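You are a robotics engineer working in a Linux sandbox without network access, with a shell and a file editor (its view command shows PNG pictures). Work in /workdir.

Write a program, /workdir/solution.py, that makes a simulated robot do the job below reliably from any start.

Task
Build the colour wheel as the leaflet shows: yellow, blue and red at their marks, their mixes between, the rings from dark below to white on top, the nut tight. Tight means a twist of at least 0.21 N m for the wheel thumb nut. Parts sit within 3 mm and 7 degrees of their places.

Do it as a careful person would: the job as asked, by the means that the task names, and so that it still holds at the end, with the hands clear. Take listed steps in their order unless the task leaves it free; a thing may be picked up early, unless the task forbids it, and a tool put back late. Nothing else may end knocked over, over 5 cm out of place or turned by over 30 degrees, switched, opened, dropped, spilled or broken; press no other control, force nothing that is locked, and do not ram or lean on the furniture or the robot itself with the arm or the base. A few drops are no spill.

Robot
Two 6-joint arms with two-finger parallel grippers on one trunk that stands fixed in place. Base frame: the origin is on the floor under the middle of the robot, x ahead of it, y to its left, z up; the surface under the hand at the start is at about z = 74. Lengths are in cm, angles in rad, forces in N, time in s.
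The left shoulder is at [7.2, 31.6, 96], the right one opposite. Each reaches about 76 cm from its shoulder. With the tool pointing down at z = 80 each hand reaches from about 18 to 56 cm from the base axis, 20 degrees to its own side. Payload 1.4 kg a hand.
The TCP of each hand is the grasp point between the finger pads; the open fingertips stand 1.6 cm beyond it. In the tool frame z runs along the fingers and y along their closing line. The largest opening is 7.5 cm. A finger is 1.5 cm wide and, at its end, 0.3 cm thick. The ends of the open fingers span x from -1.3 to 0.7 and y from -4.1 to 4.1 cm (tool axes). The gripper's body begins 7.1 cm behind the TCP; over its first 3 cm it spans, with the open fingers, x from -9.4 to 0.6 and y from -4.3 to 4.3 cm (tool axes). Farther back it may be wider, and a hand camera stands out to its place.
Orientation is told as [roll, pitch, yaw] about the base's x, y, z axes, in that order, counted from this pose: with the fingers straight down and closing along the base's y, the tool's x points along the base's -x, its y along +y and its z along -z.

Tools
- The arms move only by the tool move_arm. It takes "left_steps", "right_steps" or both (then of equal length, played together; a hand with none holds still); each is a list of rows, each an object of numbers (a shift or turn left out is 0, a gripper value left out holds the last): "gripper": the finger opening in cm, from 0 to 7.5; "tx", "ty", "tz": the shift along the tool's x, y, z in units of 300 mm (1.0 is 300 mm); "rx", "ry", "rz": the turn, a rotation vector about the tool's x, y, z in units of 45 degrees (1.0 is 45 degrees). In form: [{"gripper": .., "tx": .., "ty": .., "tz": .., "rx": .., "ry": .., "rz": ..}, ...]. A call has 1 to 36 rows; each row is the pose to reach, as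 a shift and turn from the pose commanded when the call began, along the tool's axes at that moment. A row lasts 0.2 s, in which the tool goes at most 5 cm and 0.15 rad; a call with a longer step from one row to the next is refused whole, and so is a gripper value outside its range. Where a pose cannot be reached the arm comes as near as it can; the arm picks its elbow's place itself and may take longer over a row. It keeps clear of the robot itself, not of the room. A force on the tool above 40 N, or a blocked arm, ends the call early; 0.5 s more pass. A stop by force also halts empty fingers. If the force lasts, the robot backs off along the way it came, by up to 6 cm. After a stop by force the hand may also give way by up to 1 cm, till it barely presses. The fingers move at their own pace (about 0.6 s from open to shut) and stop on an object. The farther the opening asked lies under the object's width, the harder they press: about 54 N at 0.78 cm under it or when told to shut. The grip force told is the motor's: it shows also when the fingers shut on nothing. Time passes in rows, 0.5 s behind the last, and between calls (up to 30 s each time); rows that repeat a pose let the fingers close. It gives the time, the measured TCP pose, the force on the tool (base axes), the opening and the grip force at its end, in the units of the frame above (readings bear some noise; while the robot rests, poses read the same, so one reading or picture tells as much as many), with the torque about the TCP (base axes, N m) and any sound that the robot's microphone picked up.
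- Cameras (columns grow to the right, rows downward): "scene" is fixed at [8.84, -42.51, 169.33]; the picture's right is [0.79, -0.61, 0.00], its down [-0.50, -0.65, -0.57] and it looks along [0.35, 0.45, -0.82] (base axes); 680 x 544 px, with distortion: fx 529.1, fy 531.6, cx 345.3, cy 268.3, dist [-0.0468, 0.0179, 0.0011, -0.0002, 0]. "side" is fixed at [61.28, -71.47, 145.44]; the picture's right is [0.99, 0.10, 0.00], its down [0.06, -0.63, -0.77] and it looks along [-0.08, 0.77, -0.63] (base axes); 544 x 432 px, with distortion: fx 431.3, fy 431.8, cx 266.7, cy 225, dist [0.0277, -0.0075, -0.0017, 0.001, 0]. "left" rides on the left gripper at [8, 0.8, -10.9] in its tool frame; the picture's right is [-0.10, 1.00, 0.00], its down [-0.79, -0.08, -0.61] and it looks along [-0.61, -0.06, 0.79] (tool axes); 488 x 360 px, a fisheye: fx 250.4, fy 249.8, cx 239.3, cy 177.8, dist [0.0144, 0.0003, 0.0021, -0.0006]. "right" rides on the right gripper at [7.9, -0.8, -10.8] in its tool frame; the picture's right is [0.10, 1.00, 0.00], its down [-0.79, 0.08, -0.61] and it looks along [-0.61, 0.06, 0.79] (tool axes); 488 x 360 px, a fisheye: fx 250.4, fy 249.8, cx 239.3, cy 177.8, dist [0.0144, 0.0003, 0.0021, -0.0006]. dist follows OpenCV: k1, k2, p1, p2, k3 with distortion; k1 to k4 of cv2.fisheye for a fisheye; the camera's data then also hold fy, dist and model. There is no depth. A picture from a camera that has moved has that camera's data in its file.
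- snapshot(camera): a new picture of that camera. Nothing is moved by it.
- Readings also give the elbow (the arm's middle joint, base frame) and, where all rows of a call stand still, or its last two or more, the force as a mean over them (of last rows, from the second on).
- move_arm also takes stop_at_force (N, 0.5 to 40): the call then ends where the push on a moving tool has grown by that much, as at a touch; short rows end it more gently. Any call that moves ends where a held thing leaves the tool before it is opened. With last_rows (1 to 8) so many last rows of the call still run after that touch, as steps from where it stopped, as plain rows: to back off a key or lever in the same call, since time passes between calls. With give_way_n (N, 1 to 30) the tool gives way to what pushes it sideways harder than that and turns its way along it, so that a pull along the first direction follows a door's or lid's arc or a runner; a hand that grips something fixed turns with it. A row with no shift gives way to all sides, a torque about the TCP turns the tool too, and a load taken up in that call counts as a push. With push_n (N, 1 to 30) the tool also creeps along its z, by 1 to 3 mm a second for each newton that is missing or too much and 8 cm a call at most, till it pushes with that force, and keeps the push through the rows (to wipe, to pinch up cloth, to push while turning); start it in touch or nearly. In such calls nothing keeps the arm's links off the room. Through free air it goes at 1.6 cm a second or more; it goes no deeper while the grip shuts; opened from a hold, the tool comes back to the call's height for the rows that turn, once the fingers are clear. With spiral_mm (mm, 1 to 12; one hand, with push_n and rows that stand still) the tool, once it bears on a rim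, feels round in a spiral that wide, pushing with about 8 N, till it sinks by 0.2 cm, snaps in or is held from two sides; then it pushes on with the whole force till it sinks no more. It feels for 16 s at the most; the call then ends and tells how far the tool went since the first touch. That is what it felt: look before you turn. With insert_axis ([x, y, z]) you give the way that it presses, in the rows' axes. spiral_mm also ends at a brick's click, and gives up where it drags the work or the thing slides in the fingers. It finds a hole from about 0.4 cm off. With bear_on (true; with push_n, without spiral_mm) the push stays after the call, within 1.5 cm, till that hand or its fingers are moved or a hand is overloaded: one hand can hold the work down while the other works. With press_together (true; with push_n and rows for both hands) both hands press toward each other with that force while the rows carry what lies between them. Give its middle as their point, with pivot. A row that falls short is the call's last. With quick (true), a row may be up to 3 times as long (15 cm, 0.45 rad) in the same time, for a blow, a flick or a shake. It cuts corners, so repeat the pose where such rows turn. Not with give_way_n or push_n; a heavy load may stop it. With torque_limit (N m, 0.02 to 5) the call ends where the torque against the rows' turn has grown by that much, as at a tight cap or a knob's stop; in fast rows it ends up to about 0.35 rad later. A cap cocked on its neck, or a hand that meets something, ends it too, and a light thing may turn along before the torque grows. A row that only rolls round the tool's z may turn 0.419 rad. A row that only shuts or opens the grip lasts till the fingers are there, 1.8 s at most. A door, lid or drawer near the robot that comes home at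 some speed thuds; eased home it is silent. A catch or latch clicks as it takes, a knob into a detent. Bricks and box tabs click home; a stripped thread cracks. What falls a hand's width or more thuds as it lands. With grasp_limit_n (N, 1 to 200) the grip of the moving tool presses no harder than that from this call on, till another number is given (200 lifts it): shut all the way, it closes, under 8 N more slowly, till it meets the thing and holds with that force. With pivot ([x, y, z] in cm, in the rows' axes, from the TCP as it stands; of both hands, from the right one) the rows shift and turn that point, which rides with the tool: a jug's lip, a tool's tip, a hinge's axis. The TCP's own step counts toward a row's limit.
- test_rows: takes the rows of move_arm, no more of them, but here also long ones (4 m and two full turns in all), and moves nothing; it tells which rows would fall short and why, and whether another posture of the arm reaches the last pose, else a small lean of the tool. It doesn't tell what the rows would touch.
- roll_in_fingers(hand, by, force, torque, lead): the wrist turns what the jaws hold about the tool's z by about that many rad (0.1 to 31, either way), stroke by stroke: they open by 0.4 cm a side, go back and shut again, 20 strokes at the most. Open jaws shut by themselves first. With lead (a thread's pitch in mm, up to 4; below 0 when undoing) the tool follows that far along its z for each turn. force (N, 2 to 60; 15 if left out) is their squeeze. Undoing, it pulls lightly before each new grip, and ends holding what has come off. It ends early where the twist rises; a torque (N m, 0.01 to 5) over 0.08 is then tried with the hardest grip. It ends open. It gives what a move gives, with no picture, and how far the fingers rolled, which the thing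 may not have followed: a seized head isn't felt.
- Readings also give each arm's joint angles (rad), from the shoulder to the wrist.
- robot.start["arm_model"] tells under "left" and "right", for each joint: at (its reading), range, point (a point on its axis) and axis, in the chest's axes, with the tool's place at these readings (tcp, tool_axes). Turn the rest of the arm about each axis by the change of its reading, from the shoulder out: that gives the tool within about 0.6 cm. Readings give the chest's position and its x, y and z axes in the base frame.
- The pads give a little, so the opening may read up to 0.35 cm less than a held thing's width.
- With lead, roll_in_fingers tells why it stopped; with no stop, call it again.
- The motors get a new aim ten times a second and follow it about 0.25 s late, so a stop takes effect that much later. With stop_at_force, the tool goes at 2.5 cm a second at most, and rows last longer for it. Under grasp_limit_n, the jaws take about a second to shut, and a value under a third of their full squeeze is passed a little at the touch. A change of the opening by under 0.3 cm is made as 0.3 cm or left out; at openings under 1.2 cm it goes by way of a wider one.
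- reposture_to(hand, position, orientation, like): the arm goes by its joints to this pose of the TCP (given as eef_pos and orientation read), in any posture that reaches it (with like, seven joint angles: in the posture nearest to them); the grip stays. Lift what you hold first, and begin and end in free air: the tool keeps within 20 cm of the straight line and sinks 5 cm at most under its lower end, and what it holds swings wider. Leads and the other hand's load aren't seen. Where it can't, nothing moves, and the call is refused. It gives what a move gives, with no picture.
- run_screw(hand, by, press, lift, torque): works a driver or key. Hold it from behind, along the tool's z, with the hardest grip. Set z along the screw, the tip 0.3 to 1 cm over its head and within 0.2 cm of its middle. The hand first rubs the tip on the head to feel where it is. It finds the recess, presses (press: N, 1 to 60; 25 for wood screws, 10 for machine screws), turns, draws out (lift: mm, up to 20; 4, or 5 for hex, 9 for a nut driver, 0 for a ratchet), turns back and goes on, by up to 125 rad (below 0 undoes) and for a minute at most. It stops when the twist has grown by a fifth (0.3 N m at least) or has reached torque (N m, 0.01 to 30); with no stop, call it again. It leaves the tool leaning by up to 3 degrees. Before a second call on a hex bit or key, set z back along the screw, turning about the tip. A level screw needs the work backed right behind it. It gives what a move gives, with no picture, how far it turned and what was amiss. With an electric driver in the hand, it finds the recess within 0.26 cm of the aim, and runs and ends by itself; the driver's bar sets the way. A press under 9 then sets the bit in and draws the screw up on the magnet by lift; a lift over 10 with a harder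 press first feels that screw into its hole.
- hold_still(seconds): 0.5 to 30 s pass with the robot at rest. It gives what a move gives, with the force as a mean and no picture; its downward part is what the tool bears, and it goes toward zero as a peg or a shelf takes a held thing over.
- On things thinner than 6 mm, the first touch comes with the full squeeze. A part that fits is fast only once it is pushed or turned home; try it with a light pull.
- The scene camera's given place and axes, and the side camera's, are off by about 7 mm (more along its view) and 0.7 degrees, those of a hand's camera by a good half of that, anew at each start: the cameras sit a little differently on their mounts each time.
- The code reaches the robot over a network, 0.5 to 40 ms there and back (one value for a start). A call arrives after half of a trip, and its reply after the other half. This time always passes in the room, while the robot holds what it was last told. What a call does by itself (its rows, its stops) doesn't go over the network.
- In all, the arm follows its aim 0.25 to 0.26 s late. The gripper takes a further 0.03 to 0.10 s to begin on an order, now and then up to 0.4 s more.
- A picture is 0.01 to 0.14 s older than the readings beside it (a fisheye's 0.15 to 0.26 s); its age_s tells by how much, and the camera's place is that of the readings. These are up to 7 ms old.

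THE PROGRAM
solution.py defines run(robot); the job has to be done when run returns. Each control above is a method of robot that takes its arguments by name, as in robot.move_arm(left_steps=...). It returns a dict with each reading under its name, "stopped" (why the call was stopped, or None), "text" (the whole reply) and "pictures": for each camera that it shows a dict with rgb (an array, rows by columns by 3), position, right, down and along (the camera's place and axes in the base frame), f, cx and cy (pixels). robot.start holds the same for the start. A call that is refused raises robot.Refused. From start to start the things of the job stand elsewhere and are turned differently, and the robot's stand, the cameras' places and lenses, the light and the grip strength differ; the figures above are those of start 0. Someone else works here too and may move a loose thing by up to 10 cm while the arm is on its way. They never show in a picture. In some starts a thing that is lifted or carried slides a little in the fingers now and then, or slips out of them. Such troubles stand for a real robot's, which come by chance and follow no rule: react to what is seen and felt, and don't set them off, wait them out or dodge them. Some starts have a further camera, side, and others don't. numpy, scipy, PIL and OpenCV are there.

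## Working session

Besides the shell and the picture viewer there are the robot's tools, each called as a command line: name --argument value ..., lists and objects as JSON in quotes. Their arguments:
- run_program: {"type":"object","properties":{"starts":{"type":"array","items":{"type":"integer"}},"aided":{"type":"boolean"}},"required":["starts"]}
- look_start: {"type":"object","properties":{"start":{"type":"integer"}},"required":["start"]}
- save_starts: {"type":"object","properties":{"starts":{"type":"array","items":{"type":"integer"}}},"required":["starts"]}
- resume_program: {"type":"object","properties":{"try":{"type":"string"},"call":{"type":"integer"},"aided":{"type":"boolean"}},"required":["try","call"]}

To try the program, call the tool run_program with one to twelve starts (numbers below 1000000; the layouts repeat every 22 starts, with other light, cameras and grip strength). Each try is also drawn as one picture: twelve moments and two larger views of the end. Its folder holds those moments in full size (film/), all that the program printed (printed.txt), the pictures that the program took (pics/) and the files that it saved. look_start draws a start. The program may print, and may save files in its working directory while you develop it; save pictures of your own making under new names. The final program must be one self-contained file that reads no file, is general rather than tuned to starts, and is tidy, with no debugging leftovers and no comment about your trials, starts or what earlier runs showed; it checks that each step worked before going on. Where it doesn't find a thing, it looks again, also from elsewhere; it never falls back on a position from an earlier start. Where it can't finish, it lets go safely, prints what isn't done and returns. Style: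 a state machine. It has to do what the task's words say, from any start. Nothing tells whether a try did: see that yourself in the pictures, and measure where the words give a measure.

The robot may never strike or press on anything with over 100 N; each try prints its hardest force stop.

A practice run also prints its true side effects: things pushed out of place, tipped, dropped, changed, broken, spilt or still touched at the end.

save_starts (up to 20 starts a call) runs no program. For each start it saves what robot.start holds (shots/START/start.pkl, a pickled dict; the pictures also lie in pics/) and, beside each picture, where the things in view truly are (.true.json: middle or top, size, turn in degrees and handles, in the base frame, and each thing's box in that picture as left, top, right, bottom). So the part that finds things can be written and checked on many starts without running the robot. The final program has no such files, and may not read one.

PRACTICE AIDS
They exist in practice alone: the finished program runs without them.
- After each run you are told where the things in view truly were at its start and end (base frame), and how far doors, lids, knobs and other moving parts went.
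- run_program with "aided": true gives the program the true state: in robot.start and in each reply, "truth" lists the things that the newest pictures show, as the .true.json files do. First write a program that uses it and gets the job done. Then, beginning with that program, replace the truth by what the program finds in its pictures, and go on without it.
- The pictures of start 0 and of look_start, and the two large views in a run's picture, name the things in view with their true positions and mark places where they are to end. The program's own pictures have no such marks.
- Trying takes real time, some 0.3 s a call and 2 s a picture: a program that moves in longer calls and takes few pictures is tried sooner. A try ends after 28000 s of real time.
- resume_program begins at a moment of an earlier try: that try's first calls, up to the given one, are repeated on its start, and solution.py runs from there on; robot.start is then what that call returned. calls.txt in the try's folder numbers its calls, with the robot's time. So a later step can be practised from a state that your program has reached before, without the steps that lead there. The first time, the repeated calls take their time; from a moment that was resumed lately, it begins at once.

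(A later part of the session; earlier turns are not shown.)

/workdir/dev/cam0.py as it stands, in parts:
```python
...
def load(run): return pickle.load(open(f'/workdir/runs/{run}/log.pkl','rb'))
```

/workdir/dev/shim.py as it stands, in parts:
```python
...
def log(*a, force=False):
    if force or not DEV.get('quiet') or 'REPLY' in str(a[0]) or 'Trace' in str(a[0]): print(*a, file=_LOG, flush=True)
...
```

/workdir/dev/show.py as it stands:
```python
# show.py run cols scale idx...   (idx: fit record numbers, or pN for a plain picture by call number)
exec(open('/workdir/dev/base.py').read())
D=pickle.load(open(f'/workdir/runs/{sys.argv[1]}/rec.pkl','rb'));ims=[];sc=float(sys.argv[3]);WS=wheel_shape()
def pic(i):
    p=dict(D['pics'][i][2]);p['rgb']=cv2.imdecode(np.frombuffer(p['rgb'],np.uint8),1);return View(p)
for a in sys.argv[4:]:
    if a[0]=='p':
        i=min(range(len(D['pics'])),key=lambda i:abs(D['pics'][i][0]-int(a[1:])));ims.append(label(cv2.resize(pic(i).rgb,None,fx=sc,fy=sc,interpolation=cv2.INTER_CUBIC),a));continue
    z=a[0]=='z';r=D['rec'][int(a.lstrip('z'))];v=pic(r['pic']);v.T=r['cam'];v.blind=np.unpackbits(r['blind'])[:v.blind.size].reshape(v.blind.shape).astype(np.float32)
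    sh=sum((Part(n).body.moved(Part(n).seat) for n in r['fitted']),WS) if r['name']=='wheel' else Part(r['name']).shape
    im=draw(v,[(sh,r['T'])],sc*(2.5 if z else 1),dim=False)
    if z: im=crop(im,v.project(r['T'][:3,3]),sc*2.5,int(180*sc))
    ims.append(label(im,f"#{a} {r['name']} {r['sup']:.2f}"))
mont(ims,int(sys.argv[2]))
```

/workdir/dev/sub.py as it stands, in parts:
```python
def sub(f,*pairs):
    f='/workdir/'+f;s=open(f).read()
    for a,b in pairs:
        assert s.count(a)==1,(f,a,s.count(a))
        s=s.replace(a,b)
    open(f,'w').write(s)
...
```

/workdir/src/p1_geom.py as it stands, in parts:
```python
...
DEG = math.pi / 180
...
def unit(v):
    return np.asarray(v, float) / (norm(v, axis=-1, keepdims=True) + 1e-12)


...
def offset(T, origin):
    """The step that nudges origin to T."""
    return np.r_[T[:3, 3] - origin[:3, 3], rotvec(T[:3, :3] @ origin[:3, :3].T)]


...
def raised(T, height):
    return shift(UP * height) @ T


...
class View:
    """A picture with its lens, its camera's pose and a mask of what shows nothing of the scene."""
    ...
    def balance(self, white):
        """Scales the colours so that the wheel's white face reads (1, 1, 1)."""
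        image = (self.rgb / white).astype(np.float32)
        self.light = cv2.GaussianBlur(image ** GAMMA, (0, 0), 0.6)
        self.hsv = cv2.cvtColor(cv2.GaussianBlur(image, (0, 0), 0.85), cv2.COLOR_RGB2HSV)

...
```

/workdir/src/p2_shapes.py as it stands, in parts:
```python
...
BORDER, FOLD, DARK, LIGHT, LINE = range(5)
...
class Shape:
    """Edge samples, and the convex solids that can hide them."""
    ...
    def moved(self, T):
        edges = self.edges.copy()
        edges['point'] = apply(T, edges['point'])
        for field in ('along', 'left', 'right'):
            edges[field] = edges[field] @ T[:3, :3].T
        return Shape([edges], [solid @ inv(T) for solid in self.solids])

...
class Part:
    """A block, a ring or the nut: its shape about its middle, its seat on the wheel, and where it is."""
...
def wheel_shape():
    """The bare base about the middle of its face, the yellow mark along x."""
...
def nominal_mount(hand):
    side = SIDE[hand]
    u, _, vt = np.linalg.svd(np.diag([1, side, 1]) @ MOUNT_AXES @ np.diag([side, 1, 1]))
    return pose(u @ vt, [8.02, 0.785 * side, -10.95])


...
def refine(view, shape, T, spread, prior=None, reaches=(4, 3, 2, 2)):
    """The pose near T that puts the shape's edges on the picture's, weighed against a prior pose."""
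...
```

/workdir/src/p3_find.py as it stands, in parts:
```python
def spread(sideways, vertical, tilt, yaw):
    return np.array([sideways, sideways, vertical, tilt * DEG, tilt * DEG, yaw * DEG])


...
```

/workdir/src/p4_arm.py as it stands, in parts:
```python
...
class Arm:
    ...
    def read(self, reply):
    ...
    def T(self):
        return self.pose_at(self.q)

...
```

```bash
cd /workdir; cat > dev/t52.py <<'P'
exec(open('/workdir/dev/base.py').read())
D=pickle.load(open('/workdir/runs/023_start27/rec.pkl','rb'));WS=wheel_shape();U=np.array([1,1,1,DEG,DEG,DEG])
def view(r):
    p=dict(D['pics'][r['pic']][2]);p['rgb']=cv2.imdecode(np.frombuffer(p['rgb'],np.uint8),1);v=View(p);v.balance(r['white']);v.T=r['cam']
    v.blind=np.unpackbits(r['blind'])[:v.blind.size].reshape(v.blind.shape).astype(np.float32);return v
for i in (2,4,12):
    rb,rw=D['rec'][i],D['rec'][i+1];vb,vw=view(rb),view(rw)
    full=sum((Part(n).body.moved(Part(n).seat) for n in rw['fitted']),WS)
    print('--',i)
    def show(name,sh,v,T,sp,fmt=None):
        f=refine(v,sh,T,sp,reaches=(4,3,2,2,2));ray=unit(f.T[:3,3]-v.eye)
        o=offset(f.T,T);print(f'{name:14s}',f'{f.support:.2f} {f.count}',o/U,'along ray %.2f'%(o[:3]@ray));return f
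    sp=spread(2,2,5,5)
    show('all',full,vw,rw['T'],sp)
    k=full.edges['kind'];nb=len(WS.edges);idx=np.arange(len(k))
    for nm,m in (('base',idx<nb),('blocks',idx>=nb),('lines+rim',(idx<nb)&((k==LINE)|(k==LIGHT))),('no rim',k!=LIGHT),('lines+pegs',(idx<nb)&(k!=LIGHT))):
        show(nm,Shape([full.edges[m]],full.solids),vw,rw['T'],sp)
    up=sum((Part(n).body.moved(raised(Part(n).seat,.1)) for n in rw['fitted']),WS);show('raised .1',up,vw,rw['T'],sp)
    P=Part('teal');show('held free',P.shape,vb,rb['T'],sp);show('held body',P.body,vb,rb['T'],sp)
    print(' held in tool',rb['T'][:3,3],'mount',rb['cam'][:3,3],offset(rb['cam'],nominal_mount('left'))/U)
P
python dev/t52.py
```

```text
-- 2
all            0.65 270 [-0. -0.  0. -0. -0.  0.] along ray -0.00
base           0.43 70 [ 0.08  0.05 -0.07 -0.07 -0.3  -0.12] along ray 0.12
blocks         0.84 205 [-0.01  0.    0.01  0.03  0.07  0.03] along ray -0.01
lines+rim      0.44 48 [ 0.1   0.04 -0.07 -0.02 -0.27 -0.23] along ray 0.13
no rim         0.67 244 [-0.   -0.    0.    0.01  0.05  0.  ] along ray -0.00
lines+pegs     0.30 35 [ 0.01 -0.06  0.04  0.29  0.62  0.35] along ray -0.04
raised .1      0.64 268 [-0.    0.   -0.1   0.1  -0.02  0.03] along ray 0.07
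held free      0.84 47 [-0.05 -0.02  0.1   0.16 -1.23 -0.19] along ray 0.11
held body      0.83 28 [-0.07 -0.03  0.13  0.11 -1.6  -0.09] along ray 0.14
 held in tool [ 0.17 -0.06  1.43] mount [  8.15   0.69 -11.73] [ 0.13 -0.09 -0.78 -0.37  0.26  0.1 ]
-- 4
all            0.63 265 [ 0. -0. -0.  0.  0. -0.] along ray 0.00
base           0.45 74 [ 0.08  0.05 -0.07 -0.1  -0.32 -0.17] along ray 0.12
blocks         0.81 206 [-0.01  0.    0.    0.02  0.06  0.02] along ray -0.01
lines+rim      0.47 51 [ 0.1   0.04 -0.07 -0.02 -0.25 -0.14] along ray 0.13
no rim         0.66 241 [-0.   -0.    0.    0.    0.04  0.  ] along ray -0.00
lines+pegs     0.31 37 [ 0.01 -0.06  0.03  0.32  0.6   0.29] along ray -0.03
raised .1      0.62 260 [-0.    0.   -0.1   0.09 -0.02  0.02] along ray 0.07
held free      0.82 45 [-0.02 -0.01  0.03  0.14 -0.22 -0.05] along ray 0.04
held body      0.81 27 [-0.04 -0.02  0.06 -0.02 -0.54  0.02] along ray 0.07
 held in tool [ 0.16 -0.06  1.47] mount [  8.15   0.69 -11.73] [ 0.13 -0.09 -0.78 -0.37  0.26  0.1 ]
-- 12
all            0.64 264 [-0.   -0.    0.   -0.    0.01  0.  ] along ray -0.00
base           0.45 72 [ 0.08  0.05 -0.07 -0.07 -0.27 -0.13] along ray 0.11
blocks         0.83 210 [-0.01  0.    0.01  0.01  0.07  0.02] along ray -0.01
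lines+rim      0.46 50 [ 0.1   0.04 -0.07  0.01 -0.23 -0.09] along ray 0.12
no rim         0.67 244 [-0.   -0.    0.    0.    0.05  0.01] along ray -0.01
lines+pegs     0.29 35 [ 0.01 -0.06  0.04  0.28  0.58  0.3 ] along ray -0.04
raised .1      0.64 267 [-0.    0.   -0.1   0.1  -0.02  0.03] along ray 0.07
held free      0.81 44 [-0.   -0.    0.01  0.14 -0.02  0.07] along ray 0.01
held body      0.84 28 [-0.04 -0.03  0.06  0.07 -0.49  0.37] along ray 0.08
 held in tool [ 0.15 -0.07  1.47] mount [  8.15   0.69 -11.73] [ 0.13 -0.09 -0.78 -0.37  0.26  0.1 ]
```

```bash
cd /workdir; cat > dev/t53.py <<'P'
import sys,re,glob
rows=[]
for f in sorted(sum((glob.glob(f'/workdir/runs/{a}/log.txt') for a in sys.argv[1:]),[])):
    L=open(f).read().split('\n')
    for i,l in enumerate(L):
        if l.startswith('S pick'):
            j=next(j for j in range(i+1,len(L)) if L[j].startswith(('S ','END')))
            g=[x.split('op')[-1].split()[0] for x in L[i:j] if 'grip (0' in x]
            nxt=[x.split()[1] for x in L[j:j+60] if x.startswith('S ')][:4]
            p=l.split();cost=float(p[7][4:])
            rows.append((cost,f.split('/')[-2],p[2],p[6][0],' '.join(p[8:]),g,nxt))
print(len(rows))
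for r in sorted(rows):
    if r[0]>6.5 or r[6][0]!='carry': print(r[0],r[1],r[2],r[3],r[4].replace('final','f').replace('direct','d'),r[5],' '.join(r[6]))
P
python dev/t53.py '022*' '021*'; cat dev/t15.py
```

```text
245
0.9 022_start34 yellow l lean15 fTrue op7.1 dTrue at[37.14 54.9 75.51] tilt13 [] choose inspect choose survey
1.0 021_start21 lime r lean20 fTrue op5.7 dTrue at[ 33.55 -28.12 74.9 ] tilt0 [] choose inspect decide pick
1.6 022_start3 black r lean30 fTrue op6.2 dTrue at[ 61.31 -12.74 76. ] tilt0 [] choose inspect decide pick
2.0 021_start21 lime r lean35 fTrue op5.7 dTrue at[ 33.55 -28.33 74.9 ] tilt0 [] choose inspect decide pick
2.6 022_start35 indigo r lean25 fTrue op4.8 dTrue at[ 50.98 -28.17 75.5 ] tilt18 ['1.74'] choose inspect choose survey
3.2 021_start3 red r lean30 fTrue op7.1 dTrue at[ 34.54 -17.22 74.9 ] tilt0 [] choose inspect choose survey
3.7 022_start27 blue l lean15 fTrue op7.1 dFalse at[52.75 44.38 76.1 ] tilt0 [] choose inspect decide pick
3.9 021_start21 lime r lean10 fTrue op5.7 dFalse at[ 37.5 -34.83 75.73] tilt21 [] choose inspect choose survey
6.6 021_start3 orange r lean40 fTrue op6.4 dFalse at[ 69.75 -26.92 76.1 ] tilt0 ['4.49'] carry set_down choose inspect
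7.1 022_start36 orange r lean40 fFalse op7.0 dFalse at[ 72.63 -22.79 76.1 ] tilt0 ['4.77'] carry set_down choose inspect
7.3 022_start27 magenta r lean40 fFalse op7.0 dFalse at[ 69.28 -20.07 76.1 ] tilt0 ['5.07'] carry set_down choose inspect
7.5 021_start0 orange r lean40 fFalse op7.2 dFalse at[ 65.33 -24.64 76.1 ] tilt0 ['4.83'] carry set_down choose inspect
7.5 021_start21 vermilion l lean40 fFalse op6.9 dFalse at[65.21 47.77 74.9 ] tilt0 ['4.96'] carry set_down choose inspect
7.5 022_start43 vermilion l lean40 fFalse op6.9 dFalse at[64.64 48.11 74.9 ] tilt0 ['4.34'] carry set_down choose inspect
7.7 021_start21 vermilion l lean40 fFalse op6.9 dFalse at[65.63 47.91 74.9 ] tilt0 ['4.96'] recover choose carry set_down
7.8 021_start0 orange r lean40 fFalse op7.2 dFalse at[ 65.54 -24.53 76.1 ] tilt0 ['4.68'] carry set_down choose inspect
8.8 022_start27 vermilion l lean45 fFalse op7.0 dFalse at[70.64 21.85 76.1 ] tilt0 ['4.65'] carry set_down choose inspect
9.2 021_start3 violet l lean75 fFalse op6.7 dFalse at[71.8 40.27 76.31] tilt33 ['0.00'] choose inspect decide pick
9.2 021_start3 violet l lean75 fFalse op6.7 dFalse at[71.93 40.11 76.3 ] tilt32 [] choose inspect decide pick
9.3 021_start3 violet l lean80 fFalse op6.4 dFalse at[71.83 40.27 76.17] tilt32 [] choose inspect decide pick
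9.3 021_start3 violet l lean80 fFalse op7.0 dFalse at[71.89 40.22 76.29] tilt33 [] choose inspect decide pick
9.4 021_start3 violet l lean80 fFalse op6.4 dFalse at[72. 40.36 76.18] tilt32 [] choose inspect decide pick
9.4 021_start3 violet l lean80 fFalse op6.4 dFalse at[72.09 40.3 76.18] tilt31 [] choose inspect decide pick
9.5 021_start3 violet l lean80 fFalse op6.4 dFalse at[72.17 40.33 76.17] tilt32 [] choose inspect decide pick
9.7 022_start34 violet l lean45 fFalse op6.7 dFalse at[68.72 46.18 76.1 ] tilt0 ['4.58'] carry set_down choose inspect
10.1 021_start21 green r lean30 fFalse op7.2 dFalse at[24.78 12.31 75.16] tilt10 ['5.33'] carry set_down choose inspect
10.5 022_start27 violet l lean65 fFalse op6.4 dFalse at[72.21 39.42 75.84] tilt16 ['4.56'] carry set_down choose inspect
10.5 022_start35 violet l lean45 fFalse op7.2 dFalse at[68.78 44.51 76.1 ] tilt0 ['4.55'] carry set_down choose inspect
11.1 021_start0 magenta r lean50 fFalse op6.6 dFalse at[68.68 -5.23 76.1 ] tilt0 ['4.44'] carry set_down choose inspect
11.3 021_start3 violet l lean75 fFalse op7.4 dFalse at[72.72 40.43 76.25] tilt27 [] choose inspect decide pick
13.0 021_start3 violet l lean80 fFalse op6.4 dFalse at[73.24 40.66 76.4 ] tilt31 [] choose inspect decide pick
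13.1 022_start3 vermilion l lean60 fFalse op7.4 dFalse at[71.91 23.37 75.78] tilt17 ['5.47'] carry set_down choose inspect
13.3 022_start34 vermilion l lean55 fFalse op6.7 dFalse at[69.95 58.34 76.1 ] tilt0 ['3.80'] carry set_down choose inspect
13.5 021_start3 violet l lean85 fFalse op6.4 dFalse at[72.96 40.92 76.5 ] tilt37 [] choose inspect decide pick
13.6 021_start3 violet l lean80 fFalse op6.4 dFalse at[73.68 40.63 76.26] tilt31 [] choose inspect decide pick
14.0 021_start3 violet l lean80 fFalse op6.4 dFalse at[73.96 40.58 76.24] tilt32 [] choose inspect decide pick
14.1 022_start3 violet l lean65 fFalse op7.5 dFalse at[72.45 40.55 75.64] tilt17 ['4.52'] carry set_down choose inspect
14.7 021_start3 violet l lean80 fFalse op6.4 dFalse at[74.02 40.56 76.18] tilt32 [] choose inspect decide pick
14.9 021_start3 violet l lean80 fFalse op6.4 dFalse at[74.25 40.63 76.23] tilt32 [] choose withdraw
15.0 022_start24 orange r lean70 fFalse op7.0 dFalse at[ 73.71 -35.76 75.56] tilt17 ['0.00'] choose inspect decide choose
15.6 022_start28 orange r lean65 fFalse op7.5 dFalse at[ 72.23 -14.1 75.7 ] tilt18 [] choose inspect choose survey
17.1 021_start0 vermilion l lean85 fFalse op7.3 dFalse at[71.33 51.79 75.8 ] tilt38 ['5.10'] carry set_down choose inspect
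17.6 022_start24 orange r lean70 fFalse op7.5 dFalse at[ 72.3 -37.21 75.92] tilt17 ['0.11'] choose inspect decide pick
17.8 022_start24 orange r lean65 fFalse op7.5 dFalse at[ 72.44 -36.66 75.87] tilt16 ['3.56'] choose inspect decide pick
exec(open('/workdir/dev/base.py').read())
L=pickle.load(open('/workdir/dev/lay.pkl','rb'))
class R: start=pickle.load(open('/workdir/shots/0/start.pkl','rb'))
arms=[Arm(R,h) for h in SIDE]
for n in range(int(sys.argv[1]),20,2):
    W,B,D=L[n];B=upright([W[0,3]+1.5,W[1,3],BOARD_Z],0);P=[Part(k) for k in LEAFLET_ORDER];W=W.copy();W[0,3]=45;out=[];t=time.time()
    for p in P:
        p.T=D[p.name]
        if p.name=='nut': p.T[2,3]=75.9
    for p in P:
        rel=Relief(B,W,[o for o in P if o is not p]);fin=seat_options(arms,rel,W,p)
        pl=make_plan(arms,rel,p,fin,[]);d=min(norm((p.T[:3,3]-s)[:2]) for s in SHOULDER.values())
        if pl is None: out.append(f'[{p.name}!{d:.0f},t{tilt_of(p.T)/DEG:.0f},{len(fin)}]')
        elif tilt_of(p.T@pl.grasp.T)>42*DEG or pl.cost>12 or p.name=='nut':
            G=p.T@pl.grasp.T;out.append(f"{p.name[:3]}:{pl.arm.hand[0]}L{tilt_of(G)/DEG:.0f}a{heading(np.cross(pl.grasp.T[:3,1],UP))/DEG:.0f}m{pl.arm.solve(G)[1]:.1f}c{pl.cost:.0f}{'' if pl.direct else '>'}")
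        elif not pl.direct: out.append('>')
        p.fitted=True
    print(n,f'y{W[1,3]:.0f} {time.time()-t:.0f}s',*out,flush=True)
```

```bash
cd /workdir; cat dev/t43.py; python dev/t43.py 022_start3 022_start43 022_start34 022_start27 022_start24 022_start28 022_start35 022_start36 2>&1 | cut -c1-420; for s in 3 43 34 27; do n=$(grep -n 'S run_nut' runs/022_start$s/log.txt | tail -1 | cut -d: -f1); m=$(grep -n 'S recover nut' runs/022_start$s/log.txt | tail -1 | cut -d: -f1); sed -n "$n,${m}p" runs/022_start$s/log.txt | grep -o 'tw[-0-9.]*' | tail -12 | tr '\n' ' '; echo; done; n=$(grep -n 'S review' runs/022_start43/log.txt | head -1 | cut -d: -f1); sed -n "$n,+75p" runs/022_start43/log.txt | cut -c1-130 | grep -v 'S choose' | awk 'NR<16 || NR>28' | head -60
```

```text
exec(open('/workdir/dev/base.py').read())
for run in sys.argv[1:]:
    D=pickle.load(open(f'/workdir/runs/{run}/rec.pkl','rb'));last=None;o=[];pn=None
    for c in sorted(D['states']):
        n,b=D['states'][c];S=pickle.loads(b);W=S['wheel']
        if W is None: continue
        v=np.r_[W[:2,3],heading(W[:3,0])/DEG]
        if last is None or norm(v[:2]-last[:2])>.5 or abs(v[2]-last[2])>2: o.append(f'c{c} {pn}>{n} {S["_part"]} {v.round(1)}');last=v
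        pn=n
    print(run,*o,sep='; ')
022_start3; c5 None>choose red [53.7  7.5 -0.2]; c68 choose>choose red [44.6  7.8 16.5]; c785 choose>choose None [53.7  7.7 22.6]
022_start43; c5 None>choose red [53.3  1.3  0.7]; c69 choose>choose red [43.7  1.6 16.1]; c831 choose>choose None [52.4  1.7 18.3]
022_start34; c5 None>choose red [53.9 15.9 -0.2]; c69 choose>choose red [45.  16.2  7.5]; c859 choose>choose None [51.3 16.  12.2]
022_start27; c5 None>choose red [54.3  4.7 -0.4]; c67 choose>choose red [ 45.1   5.1 -12.4]; c1016 choose>choose None [53.5  5.  -8.2]
022_start24; c5 None>choose red [54.4 -1.8  0.5]; c70 choose>choose red [43.3 -2.4  7.5]
022_start28; c5 None>choose red [54.   7.5 -0.2]; c71 choose>choose red [44.5  7.8 15.5]
022_start35; c5 None>choose red [53.5 16.9  0.1]; c68 choose>choose red [43.6 17.1  7.4]
022_start36; c9 None>choose red [55.8 -5.2  4.2]; c137 choose>choose red [46.1 -5.5 12.7]
tw0.04 tw0.06 tw0.01 tw-0.03 tw0.05 tw0.19 tw0.20 tw0.28 tw0.33 tw0.41 tw0.42 tw0.16 
tw0.04 tw0.08 tw0.10 tw0.05 tw0.03 tw0.10 tw0.13 tw0.09 tw0.00 tw0.44 tw0.41 tw0.11 
tw0.07 tw0.05 tw0.09 tw0.07 tw0.04 tw-0.05 tw0.18 tw0.24 tw0.30 tw0.42 tw0.44 tw0.16 
tw0.09 tw0.05 tw0.07 tw-0.04 tw0.05 tw0.10 tw0.12 tw0.20 tw0.25 tw0.40 tw0.41 tw0.12 
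S review None c775 t1864 a1 
  c776 l n11 at [40.22  4.29 95.12] miss [ 0.24  0.02 -0.36  0.26  0.33  0.38] op7.50 tw0.03
   #228 wheel 0.72/505 [ 0.13  0.    0.1   0.15 -0.   -0.2 ] 
   #229 red 0.93/24 [-0.03 -0.02 -0.03  0.03  0.04 -0.08] 
   #230 blue 0.71/65 [ 0.01 -0.04 -0.01  0.13  0.25 -0.02] 
   #231 yellow 0.79/64 [ 0.02  0.07 -0.02  0.04  0.24  0.47] 
   #232 orange 0.80/50 [-0.04  0.02 -0.08  0.08  0.2   0.76] 
   #233 violet 0.71/44 [ 0.   -0.03 -0.04  0.23  0.12 -0.23] 
   #234 green 0.32/21 [ 0.03  0.05 -0.02  0.13 -0.06 -0.2 ] 
   #235 indigo 0.59/38 [-0.03 -0.03 -0.04  0.32  0.08 -0.28] 
   #236 teal 0.73/49 [ 0.02 -0.   -0.    0.04  0.12 -0.54] 
   #237 lime 0.63/45 [ 0.01  0.    0.01  0.   -0.12  0.48] 
   #238 amber 0.68/43 [ 0.    0.08 -0.06  0.07  0.35  0.32] 
   #239 vermilion 0.86/43 [-0.06  0.02 -0.07 -0.11  0.19  0.57] 
   #240 magenta 0.95/43 [ 0.01 -0.01 -0.03  0.03  0.01  0.03] 
  c784 l n26 at [22.93 50.74 99.93] miss [-0.07 -0.26 -0.07 -0.19  0.46  0.6 ] op7.50 tw-0.02
   found {}
  c786 l n19 at [36.86 13.07 97.69] miss [ 0.21 -0.04 -0.28 -0.22  0.3  -0.11] op7.50 tw0.03
   found {}
  c788 l n9 at [54.21 15.18 96.24] miss [ 0.08  0.05 -0.1   0.21 -0.21 -0.22] op7.50 tw-0.03
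   found {}
  c790 l n12 at [52.52 40.59 95.79] miss [ 0.1   0.23 -0.55  0.4   0.82 -0.17] op7.50 tw-0.05
   found {}
  c792 l n11 at [31.71 41.45 97.91] miss [-0.06 -0.01 -0.05  0.2   0.28  0.35] op7.50 tw-0.02
   found {}
  c794 l n13 at [39.88 56.08 99.14] miss [-0.71 -2.91  1.17 -2.74  2.45 -2.22] op7.45 tw0.03
   found {}
  RESYNC left
  c797 l n10 at [ 22.76  50.86 100.17] miss [-0.24 -0.14  0.17  0.11 -0.13  0.5 ] op7.50 tw0.00
  c798 r n20 at [ 34.67 -11.81  97.64] miss [-0.18  0.35 -0.32  0.54  0.97  1.38] op7.50 tw0.03
   found {}
  c800 r n9 at [ 49.48 -16.62  96.2 ] miss [ 0.12 -0.1  -0.14  0.03  0.11 -0.22] op7.50 tw0.02
   found {'green': [49.0, -5.0]}
S inspect green c801 t1927 a3 
  c802 r n24 at [44.19 -4.56 89.99] miss [ 0.02 -0.04 -0.21 -0.29  0.32 -0.02] op7.50 tw-0.01
   #249 green 0.69/54 [ 0.42  0.44  0.31 -3.    3.63  0.06] 
   #250 wheel 0.66/455 [-0.29  0.08  0.01  0.32  0.02 -0.04] 
S decide green c803 t1934 a3 
S pick green c803 t1934 a3 right cost1.9 lean40 finalTrue op6.4 directTrue at[49.59 -4.64 77.93] tilt0
  c804 r n23 at [49.31 -4.93 83.27] miss [ 0.08  0.08  0.24  0.15 -0.14 -0.17] op6.40 tw0.03
   #251 green 0.69/57 [ 0.22  0.32  0.13  1.21 -0.29  0.21] 
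  c806 r n11 at [49.54 -4.65 79.62] miss [ 0.09  0.03  0.26  0.31 -0.33 -0.  ] op6.40 tw0.00
  c807 grip (0, 200) op4.47 59.9
  c808 r n6 at [49.15 -4.87 81.67] miss [-0.35 -0.21 -0.85 -0.49  0.95 -0.07] op4.47 tw0.03
   #252 green 0.84/50 [-0.02  0.02  0.04 -0.15  0.3  -0.2 ] 
S carry green c809 t1948 a3 
S fit_block green c809 t1948 a3 
  c810 r n6 at [49.4  -4.77 83.79] miss [-0.03 -0.06 -0.29 -0.33  0.36  0.01] op4.47 tw0.02
  c811 r n11 at [49.38 -4.81 81.53] miss [-0.05 -0.1  -0.05 -0.2   0.14 -0.  ] op4.47 tw0.03
   #253 green 0.87/52 [-0.04  0.    0.06 -0.16 -0.02 -0.16] 
   #254 wheel 0.70/297 [-0.09 -0.03  0.08  0.1  -0.03  0.4 ] 
   MISS [ 0.07 -0.03  2.05 -0.32 -0.06 -0.18]
  c813 r n11 at [49.49 -4.74 80.54] miss [ 0.1  -0.1   0.17 -0.21 -0.3  -0.34] op4.47 tw0.05
   OVER [ 0.12  0.11  1.07  0.3  -0.32 -0.33]
  c814 r n3 at [49.41 -4.64 80.  ] miss [ 0.02  0.01 -0.37 -0.06 -0.53 -0.34] F [-0.  -0.  -2.5] op4.47 tw0.02
   OVER [-0.01  0.14  0.54  0.56 -0.39 -0.34]
  c815 r n4 at [49.45 -4.77 79.46] miss [ 0.04 -0.14  0.2   0.1  -0.06 -0.12] F [-0. -0. -2.] op4.47 tw0.01
  c816 r n1 at [49.47 -4.75 79.56] miss [ 0.02  0.02  0.09  0.05 -0.1   0.01] op4.47 tw0.05
  c817 grip (5.17,) op5.17 0.1
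  c818 r n7 at [49.22 -4.74 82.43] miss [-0.18 -0.04 -0.59 -0.27  0.52  0.01] op5.17 tw-0.01
```

```bash
cd /workdir; sed -n '/S review/,/c784/p' runs/022_start43/log.txt | cut -c1-110 | tail -16; python dev/show.py 022_start43 3 1 z234 z242 z244 z245 z249 z251
```

```text
  c778 l n22 at [34.87  5.58 95.11] miss [ 0.2  -0.01  0.18 -0.33  0.06  0.27] op7.50 tw-0.01
   #241 wheel 0.69/523 [-0.03 -0.03  0.01 -0.17  0.02  0.17] 
   #242 green 0.19/12 [ 0.01  0.02 -0.01 -0.    0.   -0.27] 
  c780 l n11 at [33.22  7.49 97.1 ] miss [ 0.1   0.05 -0.58  0.42  0.55  0.28] op7.50 tw-0.03
   #243 wheel 0.71/546 [ 0.22 -0.08  0.11  0.01 -0.22 -0.24] 
   #244 green 0.44/30 [-0.02  0.03 -0.04 -0.    0.16 -0.23] 
S choose None c781 t1878 a1 
S inspect green c781 t1878 a1 
  c782 l n21 at [47.42 -2.38 89.66] miss [ 0.08 -0.02 -0.03 -0.21  0.5   0.13] op7.50 tw0.03
   #245 green 0.35/26 [-0.11  0.03 -0.14 -0.15 -0.45 -0.61] 
   #246 green 0.34/26 [-0.17  0.1  -0.05 -0.   -0.02 -1.06] tilt0
   #247 green 0.34/26 [-0.17  0.11 -0.04 -0.02 -0.01 -1.11] tilt0
   #248 green 0.40/26 [-0.15 -0.03  0.15  7.6   5.64  0.94] 
S choose green c783 t1884 a1 
S survey green c783 t1884 a2 
  c784 l n26 at [22.93 50.74 99.93] miss [-0.07 -0.26 -0.07 -0.19  0.46  0.6 ] op7.50 tw-0.02
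```

View /workdir/v/a.png

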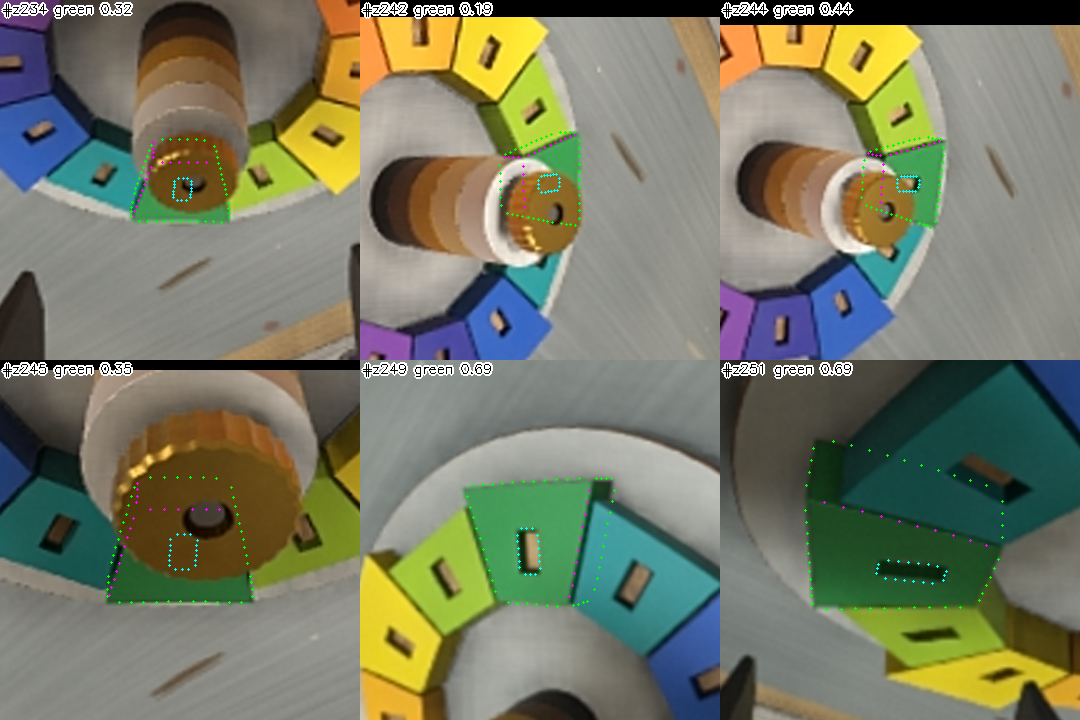

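```bash
cd /workdir; cp -r src src_022; cat dev/sub.py; python - <<'P'
exec(open('/workdir/dev/sub.py').read())
import glob
F={int(f.split('/p')[1][0]):f.split('/')[1] for f in glob.glob('src/p[0-9]*.py')};print(F)
P
```

```text
def sub(f,*pairs):
    f='/workdir/'+f;s=open(f).read()
    for a,b in pairs:
        assert s.count(a)==1,(f,a,s.count(a))
        s=s.replace(a,b)
    open(f,'w').write(s)
def between(f,a,b,new):
    f='/workdir/'+f;s=open(f).read();assert s.count(a)==1,(a,s.count(a));i=s.index(a);j=s.index(b,i+1)
    open(f,'w').write(s[:i]+new+s[j:])
{6: 'p6_job.py', 2: 'p2_shapes.py', 3: 'p3_find.py', 5: 'p5_plan.py', 4: 'p4_arm.py', 1: 'p1_geom.py'}
```

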